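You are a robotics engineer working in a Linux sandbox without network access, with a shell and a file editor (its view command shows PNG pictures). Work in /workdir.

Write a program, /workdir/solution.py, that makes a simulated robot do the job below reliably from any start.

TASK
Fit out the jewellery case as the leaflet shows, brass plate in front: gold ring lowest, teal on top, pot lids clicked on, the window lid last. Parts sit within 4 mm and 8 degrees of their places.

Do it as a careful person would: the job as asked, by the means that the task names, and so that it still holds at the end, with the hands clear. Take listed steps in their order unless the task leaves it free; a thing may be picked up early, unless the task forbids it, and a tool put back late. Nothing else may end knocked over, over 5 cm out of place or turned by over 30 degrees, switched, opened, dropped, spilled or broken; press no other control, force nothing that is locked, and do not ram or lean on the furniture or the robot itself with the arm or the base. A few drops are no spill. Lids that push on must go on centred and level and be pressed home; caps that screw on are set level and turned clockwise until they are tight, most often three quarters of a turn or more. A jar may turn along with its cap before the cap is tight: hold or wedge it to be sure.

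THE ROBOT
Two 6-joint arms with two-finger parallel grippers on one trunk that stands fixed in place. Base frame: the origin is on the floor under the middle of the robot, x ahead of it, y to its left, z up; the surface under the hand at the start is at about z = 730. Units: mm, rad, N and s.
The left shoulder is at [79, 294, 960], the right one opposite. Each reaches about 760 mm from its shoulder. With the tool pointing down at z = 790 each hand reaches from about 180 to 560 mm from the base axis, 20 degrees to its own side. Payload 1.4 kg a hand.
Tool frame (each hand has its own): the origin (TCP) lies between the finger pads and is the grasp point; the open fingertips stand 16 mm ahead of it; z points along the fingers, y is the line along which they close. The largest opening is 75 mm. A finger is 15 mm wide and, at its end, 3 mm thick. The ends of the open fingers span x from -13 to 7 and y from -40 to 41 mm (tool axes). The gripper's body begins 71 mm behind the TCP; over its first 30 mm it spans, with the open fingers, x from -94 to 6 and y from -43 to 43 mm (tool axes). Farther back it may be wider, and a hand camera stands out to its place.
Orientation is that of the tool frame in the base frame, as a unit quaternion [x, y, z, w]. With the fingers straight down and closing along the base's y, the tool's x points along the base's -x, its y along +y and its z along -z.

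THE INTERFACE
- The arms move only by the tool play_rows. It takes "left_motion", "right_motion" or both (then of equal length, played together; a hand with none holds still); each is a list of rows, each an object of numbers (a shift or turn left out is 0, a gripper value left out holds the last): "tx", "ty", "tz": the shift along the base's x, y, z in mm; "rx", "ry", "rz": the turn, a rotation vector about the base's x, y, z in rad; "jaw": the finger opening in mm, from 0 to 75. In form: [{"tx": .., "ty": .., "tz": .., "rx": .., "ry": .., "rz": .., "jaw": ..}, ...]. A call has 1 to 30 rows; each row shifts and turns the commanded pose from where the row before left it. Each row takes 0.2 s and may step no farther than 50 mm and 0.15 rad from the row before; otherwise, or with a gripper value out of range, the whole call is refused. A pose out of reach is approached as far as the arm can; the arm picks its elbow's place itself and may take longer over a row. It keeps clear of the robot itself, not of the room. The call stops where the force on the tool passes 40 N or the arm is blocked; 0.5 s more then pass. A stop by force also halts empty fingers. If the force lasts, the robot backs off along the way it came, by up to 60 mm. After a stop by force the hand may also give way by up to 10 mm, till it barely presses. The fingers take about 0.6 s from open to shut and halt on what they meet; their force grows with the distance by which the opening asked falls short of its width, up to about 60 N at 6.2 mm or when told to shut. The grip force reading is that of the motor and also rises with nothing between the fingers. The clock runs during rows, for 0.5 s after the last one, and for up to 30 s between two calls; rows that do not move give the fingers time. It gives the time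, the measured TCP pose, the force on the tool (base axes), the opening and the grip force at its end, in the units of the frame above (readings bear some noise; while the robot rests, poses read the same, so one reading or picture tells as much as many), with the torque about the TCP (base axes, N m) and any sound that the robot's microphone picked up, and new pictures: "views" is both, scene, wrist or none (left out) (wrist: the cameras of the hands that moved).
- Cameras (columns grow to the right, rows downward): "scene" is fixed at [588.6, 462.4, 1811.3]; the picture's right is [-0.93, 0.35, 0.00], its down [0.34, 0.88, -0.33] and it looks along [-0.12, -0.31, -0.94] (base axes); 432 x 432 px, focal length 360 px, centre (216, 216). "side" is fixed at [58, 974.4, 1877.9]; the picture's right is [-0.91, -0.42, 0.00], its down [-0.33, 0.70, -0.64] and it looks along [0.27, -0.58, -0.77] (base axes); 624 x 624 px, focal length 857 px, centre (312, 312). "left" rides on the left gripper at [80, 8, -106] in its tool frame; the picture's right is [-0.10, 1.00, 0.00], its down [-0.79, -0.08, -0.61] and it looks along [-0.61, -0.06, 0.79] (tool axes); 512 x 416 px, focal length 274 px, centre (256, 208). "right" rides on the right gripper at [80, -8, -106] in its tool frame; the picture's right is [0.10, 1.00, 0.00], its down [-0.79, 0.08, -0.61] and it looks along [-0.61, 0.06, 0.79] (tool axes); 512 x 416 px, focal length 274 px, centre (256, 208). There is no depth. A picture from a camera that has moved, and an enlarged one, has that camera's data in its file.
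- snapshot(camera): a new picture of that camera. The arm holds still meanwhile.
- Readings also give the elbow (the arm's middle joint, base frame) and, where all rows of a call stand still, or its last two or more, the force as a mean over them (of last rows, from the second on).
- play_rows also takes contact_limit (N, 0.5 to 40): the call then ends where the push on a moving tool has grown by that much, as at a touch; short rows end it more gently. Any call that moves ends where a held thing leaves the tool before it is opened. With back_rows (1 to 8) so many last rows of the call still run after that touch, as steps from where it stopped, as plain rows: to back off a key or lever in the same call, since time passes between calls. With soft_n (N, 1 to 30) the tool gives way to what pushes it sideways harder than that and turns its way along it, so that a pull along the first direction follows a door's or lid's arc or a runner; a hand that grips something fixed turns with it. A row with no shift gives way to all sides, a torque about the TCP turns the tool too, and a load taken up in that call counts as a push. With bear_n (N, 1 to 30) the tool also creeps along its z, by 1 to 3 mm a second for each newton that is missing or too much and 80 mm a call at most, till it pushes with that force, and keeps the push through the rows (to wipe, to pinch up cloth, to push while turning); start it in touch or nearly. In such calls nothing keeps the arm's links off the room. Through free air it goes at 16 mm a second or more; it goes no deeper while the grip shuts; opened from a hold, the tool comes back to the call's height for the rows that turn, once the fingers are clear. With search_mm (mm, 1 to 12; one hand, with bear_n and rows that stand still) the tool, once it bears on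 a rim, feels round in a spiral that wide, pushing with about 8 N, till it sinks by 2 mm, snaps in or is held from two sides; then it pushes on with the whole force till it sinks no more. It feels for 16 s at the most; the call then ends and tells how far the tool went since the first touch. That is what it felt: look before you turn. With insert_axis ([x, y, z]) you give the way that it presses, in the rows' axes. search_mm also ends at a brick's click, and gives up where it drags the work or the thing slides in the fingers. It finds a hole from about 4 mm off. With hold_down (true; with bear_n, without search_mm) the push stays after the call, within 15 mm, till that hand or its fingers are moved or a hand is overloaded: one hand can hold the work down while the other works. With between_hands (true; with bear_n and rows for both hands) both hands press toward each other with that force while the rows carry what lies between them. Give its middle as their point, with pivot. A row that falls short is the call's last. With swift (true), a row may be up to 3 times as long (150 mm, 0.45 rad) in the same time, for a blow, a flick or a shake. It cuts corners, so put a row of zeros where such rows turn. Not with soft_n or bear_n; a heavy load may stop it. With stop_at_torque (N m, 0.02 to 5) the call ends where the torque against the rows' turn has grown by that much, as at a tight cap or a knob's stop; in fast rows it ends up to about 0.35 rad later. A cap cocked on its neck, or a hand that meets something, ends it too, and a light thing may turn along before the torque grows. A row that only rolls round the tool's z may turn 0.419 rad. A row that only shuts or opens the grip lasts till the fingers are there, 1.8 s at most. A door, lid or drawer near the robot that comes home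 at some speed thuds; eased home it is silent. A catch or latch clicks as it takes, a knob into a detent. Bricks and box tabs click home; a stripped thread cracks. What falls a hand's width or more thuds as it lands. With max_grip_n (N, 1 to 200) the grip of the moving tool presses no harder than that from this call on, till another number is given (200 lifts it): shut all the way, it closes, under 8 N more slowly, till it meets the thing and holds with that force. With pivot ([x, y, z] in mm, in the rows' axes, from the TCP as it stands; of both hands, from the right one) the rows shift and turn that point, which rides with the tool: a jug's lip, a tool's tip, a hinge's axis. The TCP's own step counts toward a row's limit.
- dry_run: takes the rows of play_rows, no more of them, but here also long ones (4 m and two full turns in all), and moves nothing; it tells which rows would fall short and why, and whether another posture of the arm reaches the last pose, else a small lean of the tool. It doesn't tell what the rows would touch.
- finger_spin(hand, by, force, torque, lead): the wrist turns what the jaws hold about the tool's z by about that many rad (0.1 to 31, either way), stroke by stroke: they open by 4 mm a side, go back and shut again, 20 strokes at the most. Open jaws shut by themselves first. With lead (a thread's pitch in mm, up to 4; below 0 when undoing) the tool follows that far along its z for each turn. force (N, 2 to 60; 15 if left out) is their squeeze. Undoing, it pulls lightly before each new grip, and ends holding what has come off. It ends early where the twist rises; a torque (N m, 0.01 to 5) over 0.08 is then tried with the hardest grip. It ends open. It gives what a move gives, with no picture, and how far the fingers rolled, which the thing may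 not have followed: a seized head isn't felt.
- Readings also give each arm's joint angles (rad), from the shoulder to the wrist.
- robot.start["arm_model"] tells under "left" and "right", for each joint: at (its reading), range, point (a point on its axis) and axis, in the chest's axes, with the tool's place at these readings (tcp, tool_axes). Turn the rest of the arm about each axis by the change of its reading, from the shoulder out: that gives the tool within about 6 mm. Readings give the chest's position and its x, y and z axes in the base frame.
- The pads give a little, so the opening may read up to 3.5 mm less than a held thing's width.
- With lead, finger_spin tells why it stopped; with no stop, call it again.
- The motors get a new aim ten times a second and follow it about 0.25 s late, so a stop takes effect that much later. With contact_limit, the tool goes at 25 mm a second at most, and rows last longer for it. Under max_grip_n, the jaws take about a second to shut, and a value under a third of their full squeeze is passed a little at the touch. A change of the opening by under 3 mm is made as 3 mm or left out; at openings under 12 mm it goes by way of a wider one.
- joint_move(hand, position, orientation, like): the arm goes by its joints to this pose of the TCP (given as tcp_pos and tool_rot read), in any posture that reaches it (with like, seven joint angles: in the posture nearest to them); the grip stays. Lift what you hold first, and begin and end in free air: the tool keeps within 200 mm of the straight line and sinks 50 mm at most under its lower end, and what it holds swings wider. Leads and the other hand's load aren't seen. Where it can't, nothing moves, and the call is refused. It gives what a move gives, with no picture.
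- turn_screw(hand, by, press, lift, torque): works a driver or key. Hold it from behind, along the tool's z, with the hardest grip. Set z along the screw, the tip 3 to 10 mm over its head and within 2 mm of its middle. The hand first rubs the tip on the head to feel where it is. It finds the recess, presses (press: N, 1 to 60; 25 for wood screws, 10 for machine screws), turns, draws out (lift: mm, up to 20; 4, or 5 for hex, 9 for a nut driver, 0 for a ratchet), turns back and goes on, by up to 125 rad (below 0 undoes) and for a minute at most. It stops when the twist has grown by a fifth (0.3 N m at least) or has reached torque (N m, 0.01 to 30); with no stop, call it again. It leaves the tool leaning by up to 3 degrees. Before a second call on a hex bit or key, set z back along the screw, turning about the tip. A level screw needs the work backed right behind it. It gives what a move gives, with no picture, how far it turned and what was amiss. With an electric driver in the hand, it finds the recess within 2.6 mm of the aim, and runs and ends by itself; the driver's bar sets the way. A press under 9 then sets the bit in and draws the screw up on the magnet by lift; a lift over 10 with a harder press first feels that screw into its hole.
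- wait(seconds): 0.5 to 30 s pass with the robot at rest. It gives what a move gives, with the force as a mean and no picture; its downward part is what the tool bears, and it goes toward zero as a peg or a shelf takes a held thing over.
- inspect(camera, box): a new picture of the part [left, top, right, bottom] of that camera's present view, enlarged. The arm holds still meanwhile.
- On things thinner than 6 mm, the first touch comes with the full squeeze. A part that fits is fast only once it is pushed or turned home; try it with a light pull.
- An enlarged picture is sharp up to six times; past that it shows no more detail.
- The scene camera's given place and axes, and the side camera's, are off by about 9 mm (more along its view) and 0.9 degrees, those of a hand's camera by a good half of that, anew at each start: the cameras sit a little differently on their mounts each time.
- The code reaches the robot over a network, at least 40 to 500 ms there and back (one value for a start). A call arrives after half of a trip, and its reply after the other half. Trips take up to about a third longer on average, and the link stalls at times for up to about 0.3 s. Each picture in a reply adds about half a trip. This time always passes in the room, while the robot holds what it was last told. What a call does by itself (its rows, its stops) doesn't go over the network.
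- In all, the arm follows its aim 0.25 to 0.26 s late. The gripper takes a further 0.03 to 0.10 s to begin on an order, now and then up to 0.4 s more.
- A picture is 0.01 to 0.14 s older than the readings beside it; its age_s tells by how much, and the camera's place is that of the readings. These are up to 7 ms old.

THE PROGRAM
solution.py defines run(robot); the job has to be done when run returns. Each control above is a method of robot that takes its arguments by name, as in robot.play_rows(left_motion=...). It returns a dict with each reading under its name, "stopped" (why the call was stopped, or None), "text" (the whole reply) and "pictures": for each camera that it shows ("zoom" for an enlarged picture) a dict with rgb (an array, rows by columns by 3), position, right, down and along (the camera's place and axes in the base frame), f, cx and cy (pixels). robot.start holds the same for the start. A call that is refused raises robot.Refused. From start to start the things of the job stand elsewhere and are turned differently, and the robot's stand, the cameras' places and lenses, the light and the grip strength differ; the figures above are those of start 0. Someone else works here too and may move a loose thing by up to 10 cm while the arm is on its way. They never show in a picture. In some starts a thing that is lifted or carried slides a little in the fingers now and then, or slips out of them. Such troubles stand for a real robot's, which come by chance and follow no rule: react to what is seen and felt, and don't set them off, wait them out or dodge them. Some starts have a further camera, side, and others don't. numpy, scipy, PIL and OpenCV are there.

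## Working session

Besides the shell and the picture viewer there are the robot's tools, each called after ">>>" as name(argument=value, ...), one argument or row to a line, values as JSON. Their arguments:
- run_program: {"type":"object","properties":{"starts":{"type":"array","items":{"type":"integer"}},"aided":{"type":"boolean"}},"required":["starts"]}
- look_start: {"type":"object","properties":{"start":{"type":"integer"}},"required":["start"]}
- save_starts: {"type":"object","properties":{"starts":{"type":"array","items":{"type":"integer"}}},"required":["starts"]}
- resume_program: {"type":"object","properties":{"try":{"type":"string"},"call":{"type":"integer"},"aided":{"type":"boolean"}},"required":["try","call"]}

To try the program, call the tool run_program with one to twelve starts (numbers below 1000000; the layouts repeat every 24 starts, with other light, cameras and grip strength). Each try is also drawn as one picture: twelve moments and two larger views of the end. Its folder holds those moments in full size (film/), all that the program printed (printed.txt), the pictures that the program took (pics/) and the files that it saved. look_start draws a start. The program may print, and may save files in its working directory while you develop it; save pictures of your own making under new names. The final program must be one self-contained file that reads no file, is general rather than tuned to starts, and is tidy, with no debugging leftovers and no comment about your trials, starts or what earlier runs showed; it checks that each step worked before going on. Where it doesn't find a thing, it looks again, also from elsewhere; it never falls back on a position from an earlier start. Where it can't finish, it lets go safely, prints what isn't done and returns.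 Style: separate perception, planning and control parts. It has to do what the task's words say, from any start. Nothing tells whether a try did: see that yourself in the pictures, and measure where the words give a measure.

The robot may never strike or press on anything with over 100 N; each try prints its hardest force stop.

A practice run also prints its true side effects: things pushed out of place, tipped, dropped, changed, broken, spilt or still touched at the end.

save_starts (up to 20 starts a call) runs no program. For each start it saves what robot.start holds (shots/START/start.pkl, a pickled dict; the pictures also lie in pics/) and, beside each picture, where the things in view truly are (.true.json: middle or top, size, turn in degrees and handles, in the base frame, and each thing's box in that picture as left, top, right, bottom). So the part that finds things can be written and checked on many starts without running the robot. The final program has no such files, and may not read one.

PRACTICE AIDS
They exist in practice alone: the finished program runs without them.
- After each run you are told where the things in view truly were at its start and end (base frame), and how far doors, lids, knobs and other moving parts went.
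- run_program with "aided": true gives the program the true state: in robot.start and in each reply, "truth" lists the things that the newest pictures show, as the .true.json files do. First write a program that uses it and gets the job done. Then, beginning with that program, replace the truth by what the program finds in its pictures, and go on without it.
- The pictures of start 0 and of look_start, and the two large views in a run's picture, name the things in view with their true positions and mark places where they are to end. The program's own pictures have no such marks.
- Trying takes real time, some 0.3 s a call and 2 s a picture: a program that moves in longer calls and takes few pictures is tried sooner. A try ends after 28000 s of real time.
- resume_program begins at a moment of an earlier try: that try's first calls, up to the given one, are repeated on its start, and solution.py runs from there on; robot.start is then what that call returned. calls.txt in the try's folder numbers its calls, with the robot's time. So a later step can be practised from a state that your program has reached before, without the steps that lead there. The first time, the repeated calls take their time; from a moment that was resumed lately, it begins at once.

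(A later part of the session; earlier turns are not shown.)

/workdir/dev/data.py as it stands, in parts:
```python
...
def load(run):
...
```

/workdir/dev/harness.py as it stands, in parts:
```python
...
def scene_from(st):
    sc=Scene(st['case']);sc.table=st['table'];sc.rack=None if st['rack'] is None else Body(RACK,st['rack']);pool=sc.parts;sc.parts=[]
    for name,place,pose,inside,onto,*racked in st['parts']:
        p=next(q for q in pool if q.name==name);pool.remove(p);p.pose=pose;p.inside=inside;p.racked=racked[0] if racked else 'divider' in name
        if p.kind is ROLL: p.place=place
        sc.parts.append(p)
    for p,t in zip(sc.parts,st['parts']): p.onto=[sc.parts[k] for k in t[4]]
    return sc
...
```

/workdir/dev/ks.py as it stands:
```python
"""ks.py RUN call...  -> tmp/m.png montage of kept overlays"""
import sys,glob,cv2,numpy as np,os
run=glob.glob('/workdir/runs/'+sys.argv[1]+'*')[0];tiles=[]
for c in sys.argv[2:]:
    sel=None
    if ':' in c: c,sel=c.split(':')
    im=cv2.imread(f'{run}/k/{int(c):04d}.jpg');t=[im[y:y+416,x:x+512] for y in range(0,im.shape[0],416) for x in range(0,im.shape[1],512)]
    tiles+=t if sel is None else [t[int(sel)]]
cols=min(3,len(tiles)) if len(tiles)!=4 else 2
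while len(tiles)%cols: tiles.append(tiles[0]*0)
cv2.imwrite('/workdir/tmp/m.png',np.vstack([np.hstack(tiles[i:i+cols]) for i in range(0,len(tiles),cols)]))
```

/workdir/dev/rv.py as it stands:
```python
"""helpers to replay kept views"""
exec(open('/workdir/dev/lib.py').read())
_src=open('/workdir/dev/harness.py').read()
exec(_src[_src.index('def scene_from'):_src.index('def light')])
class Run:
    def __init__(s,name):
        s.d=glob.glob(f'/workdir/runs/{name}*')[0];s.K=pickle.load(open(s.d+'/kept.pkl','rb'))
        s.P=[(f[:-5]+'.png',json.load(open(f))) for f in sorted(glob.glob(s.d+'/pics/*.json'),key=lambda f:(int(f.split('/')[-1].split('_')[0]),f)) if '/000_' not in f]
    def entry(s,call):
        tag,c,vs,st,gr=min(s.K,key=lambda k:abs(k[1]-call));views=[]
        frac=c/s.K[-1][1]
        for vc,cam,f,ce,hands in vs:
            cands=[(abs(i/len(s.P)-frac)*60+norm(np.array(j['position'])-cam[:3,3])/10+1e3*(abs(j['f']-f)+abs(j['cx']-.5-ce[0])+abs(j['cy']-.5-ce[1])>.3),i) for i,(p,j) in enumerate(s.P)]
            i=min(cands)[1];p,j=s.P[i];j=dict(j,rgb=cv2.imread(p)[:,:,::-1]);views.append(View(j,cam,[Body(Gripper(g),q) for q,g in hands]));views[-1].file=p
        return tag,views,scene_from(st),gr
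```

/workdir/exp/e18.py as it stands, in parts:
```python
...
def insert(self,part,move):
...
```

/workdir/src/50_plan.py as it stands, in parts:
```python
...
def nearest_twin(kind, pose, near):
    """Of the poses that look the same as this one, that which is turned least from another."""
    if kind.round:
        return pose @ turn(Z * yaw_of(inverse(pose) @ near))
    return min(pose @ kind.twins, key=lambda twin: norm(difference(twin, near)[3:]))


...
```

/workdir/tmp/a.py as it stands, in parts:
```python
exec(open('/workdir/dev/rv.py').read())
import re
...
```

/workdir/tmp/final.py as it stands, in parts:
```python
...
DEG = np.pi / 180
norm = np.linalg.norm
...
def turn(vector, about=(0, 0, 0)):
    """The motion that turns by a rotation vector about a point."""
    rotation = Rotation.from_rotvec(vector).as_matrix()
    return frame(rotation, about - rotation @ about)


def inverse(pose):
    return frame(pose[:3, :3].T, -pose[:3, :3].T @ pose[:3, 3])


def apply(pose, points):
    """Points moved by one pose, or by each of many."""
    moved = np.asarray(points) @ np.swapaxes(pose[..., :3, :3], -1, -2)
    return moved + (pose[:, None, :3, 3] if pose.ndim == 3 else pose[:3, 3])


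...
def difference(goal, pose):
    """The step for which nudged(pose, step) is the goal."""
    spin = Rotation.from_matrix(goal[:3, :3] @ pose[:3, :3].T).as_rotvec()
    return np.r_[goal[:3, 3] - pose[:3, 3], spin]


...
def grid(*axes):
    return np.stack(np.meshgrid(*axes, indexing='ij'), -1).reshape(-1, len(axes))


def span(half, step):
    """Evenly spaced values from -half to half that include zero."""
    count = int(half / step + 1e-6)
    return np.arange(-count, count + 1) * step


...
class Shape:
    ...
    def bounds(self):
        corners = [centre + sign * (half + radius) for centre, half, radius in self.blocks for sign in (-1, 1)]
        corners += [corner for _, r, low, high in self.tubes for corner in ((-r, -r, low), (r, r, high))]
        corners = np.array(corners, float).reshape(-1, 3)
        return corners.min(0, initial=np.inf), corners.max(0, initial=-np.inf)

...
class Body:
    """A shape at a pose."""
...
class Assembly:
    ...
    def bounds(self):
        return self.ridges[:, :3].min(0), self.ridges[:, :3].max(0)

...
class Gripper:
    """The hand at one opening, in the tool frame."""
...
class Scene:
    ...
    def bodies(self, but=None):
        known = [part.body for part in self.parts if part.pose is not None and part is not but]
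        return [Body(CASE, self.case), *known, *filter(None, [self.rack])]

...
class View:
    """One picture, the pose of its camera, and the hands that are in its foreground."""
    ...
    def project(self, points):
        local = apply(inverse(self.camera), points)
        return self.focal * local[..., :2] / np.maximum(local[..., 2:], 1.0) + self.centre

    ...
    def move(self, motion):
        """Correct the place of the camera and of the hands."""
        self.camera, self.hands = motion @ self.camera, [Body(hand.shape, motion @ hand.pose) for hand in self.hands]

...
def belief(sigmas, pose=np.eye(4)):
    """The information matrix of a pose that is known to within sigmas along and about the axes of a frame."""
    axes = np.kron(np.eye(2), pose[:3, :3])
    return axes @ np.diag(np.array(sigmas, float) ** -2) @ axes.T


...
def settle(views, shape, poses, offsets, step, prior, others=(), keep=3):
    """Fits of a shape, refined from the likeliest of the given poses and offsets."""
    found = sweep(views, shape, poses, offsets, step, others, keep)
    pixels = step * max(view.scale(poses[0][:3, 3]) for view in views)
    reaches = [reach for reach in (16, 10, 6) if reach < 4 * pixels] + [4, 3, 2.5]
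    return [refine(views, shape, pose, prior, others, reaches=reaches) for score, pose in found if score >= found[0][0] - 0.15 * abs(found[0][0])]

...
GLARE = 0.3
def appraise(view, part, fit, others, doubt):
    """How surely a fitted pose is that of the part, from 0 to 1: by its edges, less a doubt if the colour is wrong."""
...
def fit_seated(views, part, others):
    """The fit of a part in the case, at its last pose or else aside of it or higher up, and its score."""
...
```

```bash
cd /workdir; grep -hE " examine" runs/03[34]_*/out.txt | awk '{print}' | grep -E "roll|pillow" | cut -c1-120 | head -150
```

```text
343|  examine ring roll left 79 113 [ 0.5 -1.3  0.4 -3.2  2.1  0.2]
392|  examine ring roll left 77 114 [-0.7 -2.4  0.9 -3.9  3.6  0.8]
476|  examine ring roll left 76 105 [-1.6 -0.8  0.6 -3.1  3.1  3.0]
477|  examine ring roll left 51 138 [-2.0  4.3  4.5  3.3  4.3  0.6]
479|  examine ring roll left 52 212 [ 0.2  4.4  1.7  2.4 -0.1 -0.0]
480|  examine ring roll left 39 68 [ 1.8  2.1  3.4  1.9 -0.8  1.6]
482|  examine ring roll left 49 197 [ 1.6  5.3  1.1  5.1 -1.2  0.7]
486|  examine ring roll left 58 142 [-1.4  5.0  8.0  6.4  0.3  0.2]
488|  examine ring roll left 52 180 [ 1.6  4.5  0.1  4.6 -0.3  0.1]
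492|  examine ring roll left 75 50 [ 4.3  5.9  3.1  4.4 -3.0  1.4]
494|  examine ring roll left 48 175 [ 2.4  4.5 -0.3  4.5 -1.1  0.4]
498|  examine ring roll left 49 145 [ 4.9  1.2 17.3  5.1 -6.7  2.2]
500|  examine ring roll left 48 210 [ 1.6  2.9  2.0  6.6 -0.7  2.7]
502|  examine ring roll left 70 127 [-0.3 -3.4  1.9 -3.1  1.2  3.6]
504|  examine ring roll left 65 210 [-0.5 -3.4  1.5 -3.2 -0.2  3.5]
583|  examine pillow left 82 95 [-2.1 -0.6 -0.0 -0.1  0.4 -1.8]
431|  examine ring roll left 76 68 [-1.4  1.6  6.0 -0.6 -0.8  0.4]
434|  examine ring roll left 60 212 [ 0.1  0.9  1.3  1.0  0.4  0.3]
551|  examine ring roll left 77 140 [-0.1 -0.1  1.2  0.6  1.9  0.8]
620|  examine pillow left 74 106 [ 1.2  0.2  0.6 -0.6 -1.0  1.6]
701|  examine ring roll left 72 136 [-3.0  0.1  4.1  1.5  2.5  0.5]
704|  examine ring roll left 64 220 [ 0.2  0.4  1.0  1.9  0.3  0.3]
705|  examine ring roll left 78 63 [-2.9  3.8  7.3 -1.4  1.9  1.6]
708|  examine ring roll left 64 194 [ 0.4  2.7  0.6  2.3  0.7  2.4]
710|  examine ring roll left 81 142 [ 0.8 -1.6 -0.2 -1.0 -0.5  3.4]
304|  examine pillow right 79 119 [-1.1 -0.6 -1.0  0.5  0.1  0.9]
362|  examine ring roll right 73 127 [-0.1 -0.4  1.9  0.7  0.1 -0.7]
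487|  examine ring roll left 74 107 [ 2.7  0.2 -0.7  1.0 -0.7  0.6]
570|  examine ring roll left 60 135 [-2.9 -0.2  1.5 -1.8  3.9 -0.4]
572|  examine ring roll left 58 226 [-2.4  0.2  1.0 -0.7  3.0 -1.0]
573|  examine ring roll left 77 51 [ 3.3  0.9  2.4  0.5 -1.4  0.1]
575|  examine ring roll left 57 177 [-0.9  1.8  2.1  4.6  4.1  0.1]
576|  examine ring roll left 79 131 [ 0.4  0.2 -0.4  1.1  2.3  0.2]
989|  examine pillow left 59 131 [-1.6 -0.6 -0.1 -0.7  1.8  0.2]
991|  examine ring roll left 79 132 [ 1.8  2.4 -1.6  4.7 -0.6 -0.4]
993|  examine ring roll left 54 213 [-1.3  3.1  2.5  7.2  2.4 -0.1]
995|  examine ring roll left 58 117 [ 1.2 -0.7 -3.2  1.4  0.9  0.3]
996|  examine ring roll left 67 89 [-3.8  1.2  2.3  0.1  4.7 -0.9]
998|  examine ring roll left 61 212 [-2.5  2.3 -0.3  3.6  3.0 -0.5]
331|  examine ring roll left 52 169 [ 1.8 -3.2  2.3  4.1 -1.3 -0.4]
333|  examine ring roll left 52 236 [ 1.1 -3.1  4.2  3.4 -1.5 -0.3]
337|  examine ring roll left 70 70 [ 1.1 -4.2  2.7  4.0 -0.0 -1.6]
339|  examine ring roll left 57 227 [ 1.2 -2.6  4.1  4.6 -1.0 -0.6]
343|  examine ring roll left 55 156 [ 1.0 -2.9  3.7  4.1 -0.8 -0.5]
345|  examine ring roll left 55 224 [ 1.0 -2.7  4.2  4.4 -0.9 -0.6]
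349|  examine ring roll left 71 66 [ 1.3 -0.6  6.6  4.5 -0.4 -1.2]
351|  examine ring roll left 53 225 [ 1.1 -2.6  4.1  4.6 -1.0 -0.4]
355|  examine ring roll left 53 158 [-2.9 -2.3  9.6  4.1  3.3 -1.2]
357|  examine ring roll left 51 226 [ 0.9 -2.3  4.2  5.1 -0.9 -0.7]
361|  examine ring roll left 68 71 [ 1.3 -3.4  2.8  5.4  0.4 -1.9]
363|  examine ring roll left 54 224 [ 1.1 -3.0  4.1  3.9 -1.2 -0.5]
367|  examine ring roll left 54 155 [-0.2 -2.9  5.5  3.6  0.6 -0.6]
369|  examine ring roll left 56 219 [ 1.2 -2.7  4.1  4.3 -1.1 -0.6]
373|  examine ring roll left 71 67 [ 2.0 -1.1  6.0  4.6 -1.5 -0.3]
375|  examine ring roll left 55 222 [ 0.9 -2.7  4.1  4.3 -1.0 -0.5]
379|  examine ring roll left 53 154 [-0.7 -2.9  6.4  3.5  1.2 -0.7]
381|  examine ring roll left 55 222 [ 1.2 -2.5  4.1  4.9 -1.0 -0.5]
385|  examine ring roll left 69 66 [-0.9  0.7  8.3  4.2 -0.7 -0.9]
387|  examine ring roll left 57 229 [ 1.0 -2.2  4.2  5.6 -0.8 -0.6]
446|  examine ring roll left 51 137 [ 1.7  1.1  5.3 -2.4 -2.1  0.2]
449|  examine ring roll left 41 286 [ 0.4 -5.2  3.6  4.1 -0.9 -0.5]
419|  examine ring roll left 72 159 [-0.2  1.0  1.2  0.8  0.6  0.8]
488|  examine pillow left 70 111 [ 1.5 -1.2 -0.3 -0.7 -0.1 -2.1]
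579|  examine ring roll left 73 137 [-2.1 -0.6  5.8  1.4 -0.7  0.6]
582|  examine ring roll left 54 275 [ 1.2 -0.5  1.0  1.4  0.1  0.6]
678|  examine ring roll left 70 139 [-3.0 -0.4  7.7  3.2 -0.3  0.6]
681|  examine ring roll left 61 239 [ 0.5 -0.2  1.3  1.2 -0.4  0.4]
682|  examine ring roll left 80 68 [ 0.9  1.1 -0.2 -0.1  0.1  2.4]
683|  examine ring roll left 74 82 [ 1.3 -3.5 -1.3  1.4 -0.5  3.7]
686|  examine ring roll left 66 218 [ 0.2 -1.9  1.8  0.4 -0.2  3.4]
1458|  examine ring roll left 41 143 [-5.2  0.9  8.7  1.8  5.1  4.2]
1461|  examine ring roll left 54 218 [ 0.2  2.1  1.2  0.6  0.1  2.7]
1463|  examine pillow left 65 107 [ 1.0 -1.3 -0.1 -1.4  0.2 -2.3]
1465|  examine ring roll left 69 80 [-2.8 -0.7  6.8 -0.4  2.0  2.5]
1468|  examine ring roll left 59 187 [-0.3 -2.7  1.8 -1.3  0.2  3.2]
1469|  examine ring roll left 66 81 [-1.6 -0.9  3.8  1.7  1.7  1.1]
1472|  examine ring roll left 59 195 [ 0.2 -0.9  1.6 -0.5  0.3  0.2]
331|  examine ring roll left 61 171 [-0.4 -0.9  2.9  0.1 -2.3 -0.8]
336|  examine ring roll left 54 243 [-0.2 -0.7  0.8 -0.8 -1.1 -0.7]
412|  examine pillow left 70 106 [ 1.2 -2.0  1.4 -1.2  0.2 -0.8]
496|  examine ring roll left 65 140 [-2.1  1.4  1.9  4.2 -1.9 -0.4]
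499|  examine ring roll left 64 295 [-2.2 -0.5  0.8 -0.5 -0.1 -0.1]
579|  examine ring roll left 81 122 [-4.0  0.8  4.3  1.6 -0.9  1.3]
581|  examine ring roll left 52 196 [-2.0  0.6 -0.3  1.4 -1.0  1.6]
582|  examine ring roll left 70 69 [ 2.2 -1.0 -1.3 -1.6 -1.8  2.0]
583|  examine ring roll left 71 87 [-3.7  2.9  3.4  1.4  3.7  0.3]
586|  examine ring roll left 65 215 [-2.0  2.6  1.1  4.5  0.1  2.8]
1212|  examine ring roll left 66 124 [ 0.3 -0.4  4.3 -1.0 -5.4  0.1]
1215|  examine ring roll left 66 201 [ 0.5 -0.5  1.0 -2.7  0.4  1.3]
1217|  examine pillow left 68 124 [ 3.1 -2.3  0.1 -1.8 -0.8 -1.1]
1219|  examine pillow left 68 203 [ 3.0 -2.3  0.0 -1.8 -0.5 -1.2]
1221|  examine ring roll left 65 111 [-1.5  0.9 -0.1  0.5 -0.1  3.1]
1222|  examine ring roll left 61 115 [ 1.4  2.3 -3.2  0.9 -4.4  0.7]
327|  examine pillow right 58 124 [-2.3 -3.1  1.9 -2.7 -2.7  2.3]
330|  examine pillow right 54 251 [-2.7 -1.9  0.6 -0.7 -0.4  2.8]
384|  examine ring roll left 66 124 [ 2.1 -0.2 -0.8  0.9 -2.8 -1.3]
463|  examine ring roll left 57 174 [ 0.1 -1.0  0.8  0.2  1.2  1.0]
544|  examine ring roll left 65 139 [-0.9 -2.9  1.5 -5.2 -1.0  0.2]
547|  examine ring roll left 58 217 [-1.0 -2.9  1.8 -5.3 -0.7  0.1]
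548|  examine ring roll left 63 70 [-1.7  0.9  2.9  0.7 -1.5 -2.9]
550|  examine ring roll left 60 175 [ 0.1  1.2  1.5 -0.8 -0.1 -1.9]
552|  examine ring roll left 52 134 [ 0.1 -1.5  0.7  0.9  1.0  2.2]
1005|  examine pillow left 48 145 [-2.8 -0.4 -0.6  4.8  0.2  3.4]
1007|  examine pillow left 69 231 [-2.8 -1.5  0.1 -0.2  0.1  2.9]
1009|  examine ring roll left 68 139 [-1.6  0.8  6.9 -3.0 -0.1  0.0]
1012|  examine ring roll left 57 219 [ 0.9  0.8  0.4 -0.6 -0.2 -1.1]
1014|  examine ring roll left 76 114 [ 0.3 -0.8  0.7  1.9  0.4  2.4]
1015|  examine ring roll left 58 126 [ 0.3 -2.0 -0.2 -5.0 -3.0  0.0]
1018|  examine ring roll left 59 214 [-1.6 -2.4  2.1 -5.0 -0.4  0.5]
331|  examine ring roll left 80 138 [ 0.6  0.8  0.6  1.4  0.8 -0.1]
393|  examine ring roll left 78 112 [-0.8 -0.0  0.5  0.7 -2.3  0.4]
445|  examine ring roll left 58 112 [-0.6  0.8  3.4  0.3 -2.9  2.5]
448|  examine ring roll left 60 207 [-0.6  0.9  1.1  1.8  0.3  1.7]
449|  examine ring roll left 60 84 [ 1.7  3.3  0.5 -0.9 -1.5 -1.4]
452|  examine ring roll left 60 175 [ 1.0  7.6  1.9 10.2 -0.1 -0.5]
453|  examine ring roll left 69 85 [ 0.4  7.9  2.1 10.9  1.7 -1.2]
456|  examine ring roll left 59 229 [ 1.2  8.6  2.1 12.2 -0.6 -0.4]
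460|  examine ring roll left 54 140 [  0.8   8.0   1.2  10.0   1.2   0.2]
463|  examine ring roll left 56 229 [ 1.0  8.3  2.2 11.7 -0.1 -0.5]
467|  examine ring roll left 71 81 [ 1.9  8.5  0.3 13.3 -0.1 -0.6]
470|  examine ring roll left 59 228 [ 1.2  9.0  2.2 13.0 -0.6 -0.5]
474|  examine ring roll left 56 145 [ 0.5  7.6  3.0 11.2  0.6 -0.1]
477|  examine ring roll left 57 225 [ 1.2  8.1  2.2 11.5 -0.4 -0.4]
481|  examine ring roll left 67 72 [-0.5  7.6  3.5  8.7  2.6 -2.1]
484|  examine ring roll left 60 213 [ 0.9  7.3  2.1  9.6 -0.2 -0.5]
488|  examine ring roll left 47 129 [-4.5  4.3  9.8 13.4  4.9  3.9]
491|  examine ring roll left 51 191 [ 2.0  6.6  0.9  9.2 -1.9  0.6]
495|  examine ring roll left 69 67 [-0.9  8.7  5.7  8.9  0.1 -0.7]
498|  examine ring roll left 51 180 [ 3.1  5.7 -0.7  8.5 -4.7  2.0]
502|  examine ring roll left 59 119 [ 0.6  4.9  6.6 13.3 -5.6  0.6]
505|  examine ring roll left 50 182 [ 3.4  5.0 -1.3  8.1 -4.0  1.7]
509|  examine ring roll left 69 70 [ 2.7  4.7 -0.9  6.8 -1.7  0.4]
512|  examine ring roll left 57 209 [ 0.9  6.9  2.0  8.6 -0.6 -0.5]
516|  examine ring roll left 55 137 [ 1.0  5.8  1.3  5.9  0.1 -0.1]
519|  examine ring roll left 58 209 [ 0.9  5.7  1.8  6.1 -0.1 -0.4]
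523|  examine ring roll left 67 75 [ 2.1  4.5 -0.5  5.8 -0.5 -0.2]
526|  examine ring roll left 58 209 [ 0.7  7.4  2.2  9.5 -0.0 -0.5]
530|  examine ring roll left 54 135 [-1.6  5.8  5.5  9.4  2.7  0.7]
533|  examine ring roll left 54 211 [ 1.5  7.7  1.8 10.9 -1.3  0.3]
```

```bash
cd /workdir; ls runs/034_start113 | head -40; cat runs/034_start113/printed.txt | head; python3 dev/ks.py 034_start113 333 339 343
```

```text
calls.txt
ck0.pkl
ck1.pkl
ck2.pkl
ck3.pkl
film
film.png
hops.pkl
k
kept.pkl
out.txt
pics
printed.txt
solution.py
GIVE UP the ring roll could not be brought to its place (it does not sit right)
```

View /workdir/tmp/m.png

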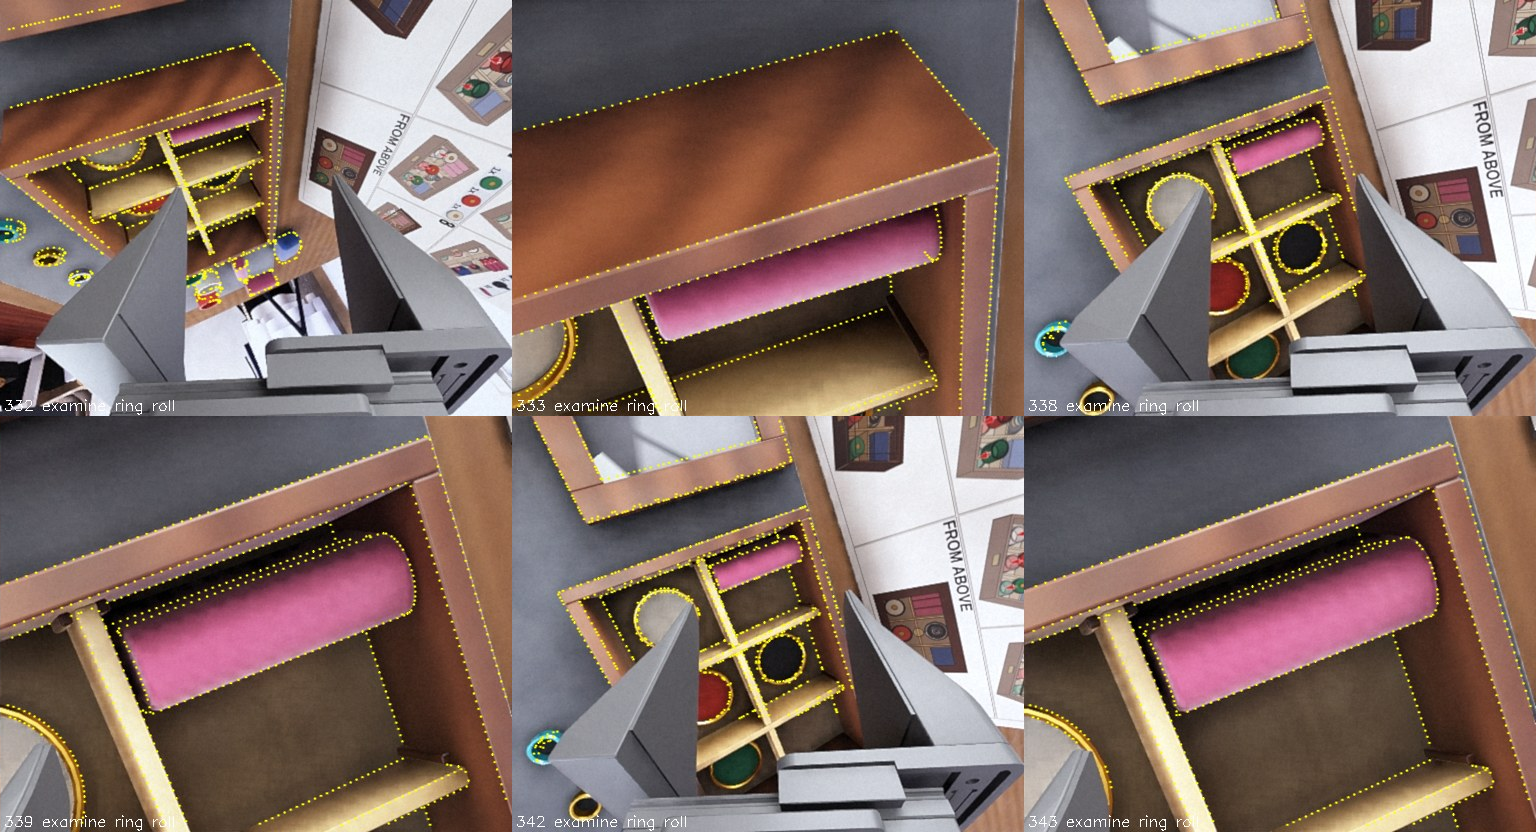

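```bash
cd /workdir; cat > dev/exs.py <<'E'
"""collect examine entries -> tmp/exs.pkl"""
exec(open('/workdir/dev/rv.py').read())
out=[]
for d in sorted(glob.glob('/workdir/runs/03[345]_*')):
    name=d.split('/')[-1]
    try: R=Run(name)
    except Exception as e: print(name,e);continue
    seen={}
    for k in R.K:
        if not k[0].startswith('examine'): continue
        nm=k[0][8:]
        if not any(w in nm for w in('roll','pillow','pot','post')) or 'lid' in nm: continue
        seen[nm]=seen.get(nm,0)+1
        if seen[nm]>14: continue
        tag,views,sc,gr=R.entry(k[1])
        v=views[1];cands=[p for p in sc.parts if p.name==nm and p.inside]
        if not cands: continue
        p=min(cands,key=lambda p:norm(v.project(apply(p.pose,15*Z))-v.size/2))
        out.append(dict(run=name,call=k[1],name=nm,idx=sc.parts.index(p),state=k[3],view=(v.file,v.camera,v.focal,v.centre,k[2][1][4])))
    print(name,len(out),flush=True)
pickle.dump(out,open('/workdir/tmp/exs.pkl','wb'))
E
time python3 dev/exs.py
```

```text
033_start73 [Errno 2] No such file or directory: '/workdir/runs/033_start73/kept.pkl'
033_start74 [Errno 2] No such file or directory: '/workdir/runs/033_start74/kept.pkl'
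033_start81 [Errno 2] No such file or directory: '/workdir/runs/033_start81/kept.pkl'
033_start83 [Errno 2] No such file or directory: '/workdir/runs/033_start83/kept.pkl'
033_start85 [Errno 2] No such file or directory: '/workdir/runs/033_start85/kept.pkl'
033_start86 [Errno 2] No such file or directory: '/workdir/runs/033_start86/kept.pkl'
033_start87 [Errno 2] No such file or directory: '/workdir/runs/033_start87/kept.pkl'
033_start88 [Errno 2] No such file or directory: '/workdir/runs/033_start88/kept.pkl'
033_start89 [Errno 2] No such file or directory: '/workdir/runs/033_start89/kept.pkl'
033_start91 [Errno 2] No such file or directory: '/workdir/runs/033_start91/kept.pkl'
033_start92 [Errno 2] No such file or directory: '/workdir/runs/033_start92/kept.pkl'
033_start94 [Errno 2] No such file or directory: '/workdir/runs/033_start94/kept.pkl'
034_start107 17
034_start109 30
034_start111 31
034_start112 49
034_start113 63
034_start115 83
034_start116 103
034_start118 103
034_start97 123
034_start98 138
035_start107 151
035_start109 151
035_start112 168
035_start115 181
035_start118 192
035_start48 204
real	0m7.066s
user	0m6.335s
sys	0m0.268s
```

```bash
cd /workdir; cat > dev/exe.py <<'E'
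exec(open('/workdir/dev/rv.py').read())
EX=pickle.load(open('/workdir/tmp/exs.pkl','rb'))
def mkview(e):
    f,cam,foc,ce,hands=e['view']
    return View(dict(rgb=cv2.imread(f)[:,:,::-1],f=foc,cx=ce[0]+.5,cy=ce[1]+.5),cam,[Body(Gripper(g),q) for q,g in hands])
def cases(word):
    prev=None
    for e in EX:
        if word not in e['name']: continue
        sc=scene_from(e['state']);views=[mkview(e)]
        if prev and prev['run']==e['run'] and prev['idx']==e['idx'] and e['call']-prev['call']<=5 and not prev.get('second'):
            v=mkview(prev);v.move(sc.case@inverse(prev['state']['case']));views.insert(0,v);e['second']=True
        prev=e
        yield e,sc,sc.parts[e['idx']],views
def midstep(part,pose,sc):
    goal=nearest_twin(part.kind,sc.case@part.place,pose);m=(part.shape.bounds[0]+part.shape.bounds[1])/2
    return np.r_[apply(pose,m)-apply(goal,m),difference(pose,goal)[3:]/DEG]
E
cat > tmp/t.py <<'E'
exec(open('/workdir/dev/exe.py').read())
for e,sc,part,views in cases(sys.argv[1]):
    others=sc.bodies(but=part);goal=nearest_twin(part.kind,sc.case@part.place,part.pose)
    part.pose=goal
    s,f=fit_seated(views,part,others)
    poses=[goal@turn(Z*y) for y in span(.06*(not part.kind.round),.03)]
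    fits=settle(views,part.shape,poses,grid(span(4,1),span(4,1),[0]),1,belief([3,3,.4,.004,.004,.06]),others)
    s2,f2=max([(max(appraise(v,part,x,others,GLARE) for v in views),x) for x in fits],key=lambda i:i[0])
    print(e['run'][6:].replace('tart',''),e['call'],e['idx'],len(views),'free %2d'%(s*100),midstep(part,f.pose,sc),'rest %2d'%(s2*100),midstep(part,f2.pose,sc)[[0,1,2,5]])
E
python3 tmp/t.py roll | cut -c1-130
```

```text
art107 343 4 1 free 78 [ 1.1 -0.3  0.3 -3.2  2.1  0.3] rest 68 [ 1.6  0.1 -0.5  0.2]
art107 392 5 1 free 77 [ 0.4 -1.1  0.8 -3.9  3.6  0.9] rest 75 [ 0.8 -0.6  0.2  0.7]
art107 476 6 1 free 75 [-0.7  0.2  0.6 -3.   3.1  3. ] rest 69 [-0.2  0.6  0.1  2.9]
art107 477 4 1 free 51 [-0.1  3.6  2.1  2.4  0.8  0.1] rest 38 [ 1.8  3.  -0.7 -1.7]
art107 479 4 2 free 51 [ 0.2  3.6  1.7  2.4 -0.2  0. ] rest 48 [ 1.8  2.3 -0.3 -0. ]
art107 480 4 1 free 55 [  1.8 -11.   16.1   5.1   4.3  -0.2] rest 40 [ 1.9 -0.6  0.2  1.4]
art107 482 4 2 free 51 [ 1.4  2.1 -0.4 -1.2 -0.4  0.2] rest 49 [ 1.3  2.2 -0.4  0.1]
art107 486 4 1 free 50 [ 1.3  2.8  0.5 -1.3 -0.2  1.6] rest 50 [1.4 1.9 0.2 2.9]
art107 488 4 2 free 52 [ 1.5  2.5 -0.   0.6 -0.3  0.1] rest 50 [ 1.5  2.4 -0.1  0.1]
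art107 492 4 1 free 39 [ 2.2  5.9 12.1 -0.4  0.8  4. ] rest 37 [ 2.  -0.5 -0.2  0.6]
art107 494 4 2 free 45 [ 2.6  2.4  6.5 -0.6  0.4  3.2] rest 38 [1.1 2.6 0.1 0.6]
art107 498 4 1 free 40 [ 1.8  2.9 -2.8  0.4 -0.9  0.1] rest 39 [ 1.8  2.3 -0.2  0.2]
art107 500 4 2 free 48 [ 0.9  2.7  0.9 -1.9 -1.7  0.9] rest 44 [ 0.8  2.3 -0.3  0.2]
art107 502 5 1 free 65 [ 0.2 -1.8  1.8  1.2 -0.6  3.5] rest 64 [ 0.1 -1.9  0.3  3.5]
art109 431 4 1 free 75 [-1.7  1.8  6.  -0.6 -0.8  0.4] rest 69 [ 1.4 -0.2 -0.5  0.2]
art109 434 4 2 free 59 [0.2 0.6 1.3 1.  0.4 0.3] rest 49 [1.1 0.8 0.6 0.3]
art109 551 5 1 free 77 [ 0.5 -0.3  1.2  0.7  2.   0.8] rest 70 [ 0.5 -0.3  0.1  0.7]
art109 701 7 1 free 66 [ 1.2  0.9 -4.3  0.6 -5.5 -0.4] rest 49 [-0.8  0.5 -0.3 -0. ]
art109 704 7 2 free 63 [ 0.3 -0.2  1.   1.9  0.2  0.3] rest 56 [ 0.3 -0.   1.5  0.2]
art109 705 4 1 free 78 [ 0.8  1.2 -0.3 -0.1  0.6  2.3] rest 76 [ 0.9  1.2 -0.2  2.6]
art109 708 4 2 free 72 [0.6 1.9 0.6 2.4 0.7 2.4] rest 67 [0.7 1.6 0.5 2.4]
art109 710 5 1 free 78 [ 0.8 -1.2 -0.5 -1.  -0.8  3.3] rest 76 [ 0.5 -1.2 -0.   3.4]
art112 362 5 1 free 72 [-0.  -0.6  1.9  0.7  0.1 -0.7] rest 70 [ 0.8  0.2  0.1 -0.7]
art112 487 6 1 free 73 [ 2.5 -0.1 -0.7  1.  -0.7  0.6] rest 78 [ 2.5 -0.2 -0.3  0.6]
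art112 570 7 1 free 65 [-1.1  0.4  0.2 -1.2 -0.2 -0.3] rest 60 [-1.1  0.4 -0.  -0.9]
art112 572 7 2 free 57 [-0.9  0.3 -0.1 -1.   0.9 -0.4] rest 54 [-0.   0.3  0.3 -0.8]
art112 573 5 1 free 77 [ 3.1  1.   3.2  0.  -1.6  0.2] rest 73 [ 2.2 -0.3  0.  -0.5]
art112 575 5 2 free 64 [ 1.4  0.5  0.7  4.   0.3 -0.6] rest 61 [ 1.5 -0.1  0.5 -0.7]
art112 576 6 1 free 78 [ 0.8 -0.1  0.3  1.1  3.2  0.1] rest 74 [ 1.7 -0.3 -0.2  0.2]
art112 991 5 1 free 76 [ 1.7  0.1 -1.7 -1.4 -1.1 -0.5] rest 69 [ 1.9  0.2 -0.3 -0.4]
art112 993 5 2 free 66 [ 2.2  0.   0.8 -0.7 -0.2 -0.4] rest 54 [ 1.2  0.   0.5 -0.5]
art112 995 6 1 free 57 [ 1.5 -1.1 -3.1  1.5  1.2  0.3] rest 46 [ 1.6 -1.  -0.9  0.1]
art112 996 7 1 free 63 [-0.5 -0.2 -5.7 -1.5  0.1 -0.1] rest 66 [-1.2  0.8 -0.2 -0.2]
art112 998 7 2 free 59 [-1.5  1.2 -0.4  3.3  1.6 -0.6] rest 51 [-1.2  0.7 -0.2 -0.8]
art113 331 3 1 free 52 [ 1.4 -4.5  2.2  4.2 -1.3 -0.4] rest 46 [ 1.8 -5.3  0.6 -0.6]
art113 333 3 2 free 52 [ 0.6 -4.2  4.2  3.4 -1.5 -0.3] rest 36 [ 1.1 -5.3  0.3 -0.7]
art113 337 3 1 free 70 [ 1.  -5.8  2.6  1.   0.1 -1.7] rest  0 [-2.3  5.2 -0.   3. ]
art113 339 3 2 free 60 [ 0.8 -4.6  4.   0.8 -0.9 -0.7] rest 37 [ 1.2 -5.1  0.6 -0.9]
art113 343 3 1 free 57 [ 0.7 -4.6  3.8  0.6 -0.6 -0.5] rest 45 [ 1.1 -5.   0.2 -0.7]
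art113 345 3 2 free 58 [ 0.7 -4.5  4.1  0.9 -0.7 -0.6] rest 37 [ 1.1 -5.   0.3 -0.6]
art113 349 3 1 free 71 [ 1.  -5.4  3.1  0.5 -0.3 -1.1] rest  0 [ 1.   5.1 -0.1  2.9]
art113 351 3 2 free 59 [ 0.7 -4.9  4.1 -2.2 -0.8 -0.6] rest 41 [ 1.1 -5.1  0.6 -0.8]
art113 355 3 1 free 57 [-1.5 -4.2  8.5  0.6  2.7 -1.1] rest 46 [ 1.6 -5.2 -0.4 -0.8]
art113 357 3 2 free 51 [ 0.5 -4.1  4.4  1.9 -0.4 -1.1] rest 38 [ 1.6 -5.2 -0.2 -0.8]
art113 361 3 1 free 71 [ 1.1 -5.3  3.2  0.5 -0.3 -1.1] rest  0 [-1.7  5.7  0.   3.7]
art113 363 3 2 free 53 [ 0.4 -3.8  4.9  0.7 -0.5 -0.8] rest 39 [ 1.2 -4.4  0.2 -0.8]
art113 367 3 1 free 58 [ 0.  -4.7  5.4 -1.4  0.5 -0.6] rest 48 [ 1.1 -5.1  0.2 -0.7]
art113 369 3 2 free 55 [ 0.8 -4.1  4.   4.2 -1.1 -0.5] rest 38 [ 1.  -5.1  0.7 -0.7]
art115 419 4 1 free 72 [-0.   0.7  1.2  0.8  0.6  0.8] rest 68 [0.4 0.8 0.3 0.7]
art115 579 6 1 free 72 [-2.3 -1.1  5.8  1.4 -0.7  0.6] rest 47 [ 0.7 -0.8  0.3  1.2]
art115 582 6 2 free 53 [ 1.2 -0.9  1.   1.4  0.1  0.6] rest 55 [ 1.2 -1.2  0.9  0.5]
art115 678 7 1 free 65 [ 1.9 -0.2 -1.7  0.4 -1.9  0.2] rest 59 [ 1.2 -0.4 -0.3  0.4]
art115 681 7 2 free 61 [ 1.5 -0.6  1.3  1.3 -0.4  0.4] rest 52 [ 1.4 -0.3 -0.5  0.4]
art115 682 4 1 free 79 [ 0.9  1.3 -0.2  0.4  0.   2.4] rest 79 [ 0.9  1.3 -0.1  2.5]
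art115 683 6 1 free 75 [ 1.1 -4.1 -1.2  0.1 -0.5  3.7] rest 69 [ 1.  -3.4 -0.2  3.3]
art115 686 6 2 free 65 [ 0.1 -2.   1.8  0.4 -0.3  3.4] rest 58 [ 0.6 -1.9  0.8  3.4]
art115 1458 4 1 free 50 [0.1 2.5 0.9 3.8 0.7 3.1] rest 47 [ 0.4 -1.3 -0.1  0.2]
art115 1461 4 2 free 55 [0.2 2.4 1.2 4.3 0.2 2.7] rest 43 [ 0.9 -1.3  0.3  0.2]
art115 1465 6 1 free 72 [ 1.1 -3.  -1.   0.4 -0.4  3.6] rest 72 [ 0.9 -2.8 -0.3  3.4]
art115 1468 6 2 free 59 [-1.1 -2.3  2.  -0.9  0.   3.3] rest 54 [ 0.9 -2.3  1.   3.2]
art115 1469 7 1 free 64 [-0.9 -1.2  2.9  0.6  1.9  1.3] rest 62 [0.5 0.  0.1 0.4]
art115 1472 7 2 free 53 [ 0.4 -0.8  1.6 -0.8  0.3  0.1] rest 56 [ 0.6 -0.9  0.9  0.2]
art116 331 4 1 free 61 [-1.1 -0.9  2.9  0.1 -2.3 -0.8] rest 48 [-0.8 -0.8  0.6 -0.6]
art116 336 4 2 free 53 [-0.6 -0.5  0.8 -0.8 -1.2 -0.7] rest 48 [-0.9 -0.7  0.3 -0.5]
art116 496 6 1 free 65 [-2.7  0.1  1.9  4.2 -2.  -0.4] rest 62 [-2.2 -0.4  0.7 -0.2]
art116 499 6 2 free 63 [-2.2 -0.4  0.8 -0.5 -0.1 -0.1] rest 61 [-2.2 -0.4  0.7 -0.1]
art116 579 7 1 free 82 [-4.3  0.3  4.3  1.5 -0.9  1.3] rest 55 [-4.1 -0.2  0.2  1.3]
art116 581 7 2 free 49 [-2.3 -0.2  0.2 -0.8 -4.5  1.6] rest 57 [-1.5 -0.1 -0.8  1.5]
art116 582 4 1 free 73 [ 0.9  0.3  0.1 -0.2  1.6  0.5] rest 73 [ 1.1  0.3 -0.   1.2]
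art116 583 6 1 free 71 [-2.5  2.1  3.1  0.7  3.3  0.6] rest 68 [-1.1 -0.2 -0.1  3. ]
art116 586 6 2 free 65 [-1.9  1.2  1.   4.6  0.1  2.8] rest 62 [-1.7  0.8  0.4  3. ]
art116 1212 4 1 free 70 [0.5 1.3 1.5 4.9 0.5 1.4] rest 59 [0.7 0.8 0.7 1.4]
art116 1215 4 2 free 68 [0.6 1.4 1.1 4.9 0.3 1.4] rest 63 [0.7 0.7 0.9 1.3]
art116 1221 6 1 free 64 [-1.4  0.8 -0.2  0.9 -0.7  2.9] rest 59 [-1.6  0.7  0.   3.2]
art116 1222 7 1 free 63 [ 0.1  1.7 -3.3 -1.7 -4.4  0.5] rest 60 [-1.6  1.4 -0.1  1.7]
art97 384 5 1 free 65 [ 1.2 -0.5 -0.8  0.9 -2.8 -1.3] rest 61 [ 0.8 -0.4  0.1 -1.7]
art97 463 6 1 free 57 [ 0.5 -1.   0.8  0.2  1.2  1. ] rest 57 [ 0.9 -1.2  0.1  1.2]
art97 544 7 1 free 63 [-1.2 -0.5  1.4  0.2 -0.9  0.3] rest 65 [-0.9 -0.7  0.3  0.2]
art97 547 7 2 free 58 [-1.3 -1.2  1.7 -5.3 -0.7  0.1] rest 53 [-0.9 -0.6  0.8  0.1]
art97 548 5 1 free 65 [-3.2 -0.8  4.9 -0.1  1.7 -0.6] rest 57 [-0.4  2.7 -0.  -1.6]
art97 550 5 2 free 59 [ 0.1  1.5  1.5 -0.3 -0.1 -1.9] rest 49 [ 0.7  1.3 -0.  -1.8]
art97 552 6 1 free 56 [ 1.2 -2.4 -0.9 -1.5 -1.5  2.8] rest 49 [ 0.6 -2.   0.3  2.4]
art97 1009 5 1 free 60 [-1.6  1.9  6.8 -1.3 -0.2 -0.2] rest 54 [ 1.   0.9 -0.  -1.2]
art97 1012 5 2 free 57 [ 0.9  1.   0.4 -0.2 -0.4 -1.2] rest 57 [ 0.8  1.   0.4 -1.2]
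art97 1014 6 1 free 76 [ 0.4 -1.3  0.6  2.4  0.3  2.5] rest 76 [ 0.7 -1.6  0.2  2.5]
art97 1015 7 1 free 61 [-1.  -0.   0.5 -0.6 -2.2  0.2] rest 61 [-0.8  0.   0.3  0.4]
art97 1018 7 2 free 58 [-1.7 -0.2  2.  -0.2 -0.3  0.4] rest 55 [-1.1 -0.1  1.   0.4]
art98 331 4 1 free 80 [ 0.8  0.3  0.6  1.4  0.8 -0.1] rest 75 [ 0.8  0.1  0.3 -0.1]
art98 393 5 1 free 78 [-1.5 -0.2  0.5  0.7 -2.3  0.4] rest 75 [-0.1 -0.4 -0.5  0.4]
art98 445 6 1 free 56 [ 0.3 -0.6 -0.6 -0.7  1.4  1.4] rest 55 [ 0.1 -0.4 -0.3  1.8]
art98 448 6 2 free 60 [-0.3  0.6  1.1  3.7  0.8  1.7] rest 55 [-0.1 -0.1  0.4  1.8]
art98 449 4 1 free 61 [-0.7  1.8  4.   1.3  1.5  0.7] rest 61 [ 1.4  4.   0.1 -0.5]
art98 452 4 2 free 60 [ 1.   4.4  1.6 10.4 -0.1 -0.5] rest 57 [ 1.8  2.6 -0.2 -0.3]
art98 453 4 1 free 71 [ 1.8  2.8 -0.4  1.6  0.3 -0.5] rest 70 [ 1.8  2.6 -0.2 -0.5]
art98 456 4 2 free 54 [ 0.8  2.9  1.7 -1.5  2.  -0.7] rest 51 [ 0.9  3.1  1.2 -0.6]
art98 460 4 1 free 60 [1.1 3.5 1.2 1.4 1.5 0.2] rest 58 [ 0.9  3.7  0.4 -0.4]
art98 463 4 2 free 60 [ 0.9  3.5  1.7  3.2  0.3 -0.5] rest 48 [ 1.5  2.9  0.7 -0.4]
art98 467 4 1 free 74 [ 0.7  3.   2.  -1.5  2.7 -1. ] rest 72 [ 1.8  2.6 -0.3 -0.4]
art98 470 4 2 free 63 [ 0.9  3.9  1.7  5.3 -0.2 -0.4] rest 62 [ 0.9  3.2  1.5 -0.5]
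art98 474 4 1 free 65 [0.7 3.2 2.2 2.8 0.9 0. ] rest 61 [ 1.3  3.9 -0.2 -0.4]
art98 477 4 2 free 53 [ 1.6  2.3 -0.5  2.9 -1.2 -0. ] rest 52 [ 1.1  2.  -0.3 -0.5]
```

```bash
cd /workdir; ls; ls shots | head -30; python3 -c "
import json
d=json.load(open('shots/0/pics/000_scene.true.json')) if __import__('os').path.exists('shots/0/pics/000_scene.true.json') else None
print(json.dumps(d)[:3000])
"; sed -n '/^3[0-3][0-9]|/p' runs/034_start113/out.txt | tail -48 | cut -c1-170
```

```text
__pycache__
dev
exp
pics
runs
shots
solution.py
src
src_v1
src_v2
start0
tmp
0
1
10
11
12
13
14
15
16
17
18
19
2
20
21
22
23
3
4
5
6
7
8
9
{"time_s": 0.0, "things": [{"name": "walnut jewellery case", "centre": [539.0, 170.0, 764.0], "size": [240.0, 172.0, 56.0], "yaw": -89.0, "tilt": 0, "foot_top_z": [736.0, 792.0], "box": [151, 194, 234, 291]}, {"name": "long divider", "centre": [425.0, 448.0, 758.0], "size": [223.0, 5.0, 34.0], "yaw": -89.0, "tilt": 0, "foot_top_z": [741.0, 775.0], "box": [247, 280, 283, 357]}, {"name": "short divider", "centre": [385.0, 447.0, 758.0], "size": [153.0, 5.0, 34.0], "yaw": -89.0, "tilt": 0, "foot_top_z": [741.0, 775.0], "box": [264, 286, 290, 339]}, {"name": "short divider", "centre": [345.0, 447.0, 758.0], "size": [153.0, 5.0, 34.0], "yaw": -89.0, "tilt": 0, "foot_top_z": [741.0, 775.0], "box": [277, 280, 303, 333]}, {"name": "pink ring roll", "centre": [424.0, -281.0, 754.0], "size": [21.0, 71.0, 36.0], "yaw": 137.0, "tilt": 0, "foot_top_z": [736.0, 772.0], "box": [172, 101, 187, 124]}, {"name": "pink ring roll", "centre": [612.0, -25.0, 754.0], "size": [21.0, 71.0, 36.0], "yaw": 148.0, "tilt": 0, "foot_top_z": [736.0, 772.0], "box": [143, 182, 156, 207]}, {"name": "pink ring roll", "centre": [592.0, -152.0, 754.0], "size": [21.0, 71.0, 36.0], "yaw": -84.0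, "tilt": 0, "foot_top_z": [736.0, 772.0], "box": [132, 151, 156, 168]}, {"name": "blue watch pillow", "centre": [335.0, -99.0, 754.0], "size": [62.0, 44.0, 36.0], "yaw": -171.0, "tilt": 0, "foot_top_z": [736.0, 772.0], "box": [212, 138, 233, 158]}, {"name": "black ring post", "centre": [336.0, 305.0, 758.0], "size": [44.0, 44.0, 44.0], "yaw": -35.0, "tilt": 0, "foot_top_z": [736.0, 780.0], "box": [264, 253, 278, 268]}, {"name": "gold band ring", "centre": [388.0, 141.0, 740.0], "size": [24.0, 24.0, 9.0], "yaw": 149.0, "tilt": 0, "foot_top_z": [736.0, 745.0]}, {"name": "silver band ring", "centre": [381.0, 67.0, 740.0], "size": [24.0, 24.0, 9.0], "yaw": -89.0, "tilt": 0, "foot_top_z": [736.0, 745.0]}, {"name": "teal band ring", "centre": [392.0, 197.0, 740.0], "size": [24.0, 24.0, 9.0], "yaw": 89.0, "tilt": 0, "foot_top_z": [736.0, 745.0]}, {"name": "white earring pot", "centre": [499.0, -106.0, 752.0], "size": [44.0, 44.0, 32.0], "yaw": -89.0, "tilt": 0, "foot_top_z": [736.0, 768.0], "box": [168, 154, 182, 170]}, {"name": "red earring pot", "centre": [513.0, -181.0, 752.0], "size": [44.0, 44.0, 32.0], "yaw": 179.0, "tilt": 0, "foot_top_z": [736.0, 768.0], "box": [157, 137, 171, 153]}, {"name": "green earring pot", "centre": [498.0, -21.0, 752.0], "size": [44.0, 44.0, 32.0], "yaw": -89.0, "tilt": 0, "foot_top_z": [736.0, 768.0], "box": [177, 176, 191, 192]}, {"name": "window lid", "centre": [560.0, 450.0, 755.0], "size": [240.0, 170.0, 39.0], "yaw": -89.0, "tilt": 0, "foot_top_z": [736.0, 775.0], "box": [176, 285, 265, 393]}]}
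300|    sink -0.0 [ 2.1 -0.5  2.1  9.7 15.5  7.0] -1.0
302|   case 66 1034 [ 0.1  0.9 -1.1  2.9  2.9  0.2]
302|   load 67 163 [ 0.0 -0.0 -0.1  1.5  1.8 -0.4] gap 19.8
302|   GATE ring roll 50 try 0 to 37.2: 38.2 38.2 [ -4.7  -3.8  38.2 -14.1 -16.4  -7.2]
302|   line up [ 5.3  0.2 -1.0 14.1 16.4  7.2]
306|    trim 2 [-0.4 -0.1  0.5 -1.3  3.5  0.5]
307|    sink 28.1 [ 1.3  0.4  0.9  1.7 -7.9 -0.7] 0.0
308|    sink 23.5 [ 0.5 -0.7  0.1 -3.5 -6.5 -6.0] 1.4
309|    sink 21.7 [-1.2 -0.2 -2.7 -3.3 -1.1 -3.4] 1.9
310|    sink 17.4 [-0.1 -0.2 -0.2 -3.9 -8.1 -2.1] 1.7
311|    sink 12.5 [-1.3  0.8  0.4 -0.8 -6.7 -0.1] 0.9
312|    sink 12.2 [-1.1  0.8 -4.2 -0.6 -7.2 -0.7] 3.4
313|    sink 3.9 [  1.0  -0.7   5.3  -6.2 -17.5  -7.6] 1.1
314|    sink 1.0 [ -0.4  -0.2  -1.0  -3.8 -12.7  -8.6] 2.2
316|   case 52 889 [ 0.3  0.3  0.0 -1.5 -5.7 -1.6]
316|   load 63 92 [ 1.6  0.1 -2.1 -0.4 -3.6 -6.6] gap 19.8
316|   GATE ring roll 34 try 0 to 3.2: 4.8 4.8 [-2.2 -3.7  4.8  1.5 13.4 14.3]
316|   line up [  2.2   3.7  -1.6  -1.5 -13.4 -14.3]
320|    trim 2 [ 1.7 -0.4  1.7  5.2 -2.5  1.2]
321|    sink 2.5 [ 1.6 -0.4 -2.5  5.3 -2.2  1.2] -2.6
322|    sink 1.8 [ 1.5 -0.7 -1.8  3.0  4.4  7.9] -1.7
323|    sink 1.6 [ 1.3 -0.3 -1.6  8.1  7.2  6.2] -1.6
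325|   case 55 645 [-1.7 -1.6 -0.6  9.2 15.9 14.7]
325|   load 59 46 [ -1.7   0.0   1.5   1.1 -10.9   2.2] gap 19.8
325|   GATE ring roll 0 try 0 to -1.0: 0.8 0.8 [  3.9   1.4   0.8 -17.1 -32.7 -26.6]
331|   case 70 1246 [  2.5  -0.5   1.1  -1.7 -23.4 -10.8]
331|  examine ring roll left 52 169 [ 1.8 -3.2  2.3  4.1 -1.3 -0.4]
333|   case 60 1231 [ -1.5  -1.1  -1.1 -10.5  19.9  -6.5]
333|  examine ring roll left 52 236 [ 1.1 -3.1  4.2  3.4 -1.5 -0.3]
333| TROUBLE no arm can take the ring roll to its place
337|   case 62 1292 [ 0.8 -0.5 -0.0 -0.6 -6.4  1.8]
337|  examine ring roll left 70 70 [ 1.1 -4.2  2.7  4.0 -0.0 -1.6]
339|   case 71 1150 [-0.3  1.0  1.2  5.6 -9.6  5.2]
339|  examine ring roll left 57 227 [ 1.2 -2.6  4.1  4.6 -1.0 -0.6]
339| TROUBLE no arm can take the ring roll to its place
```

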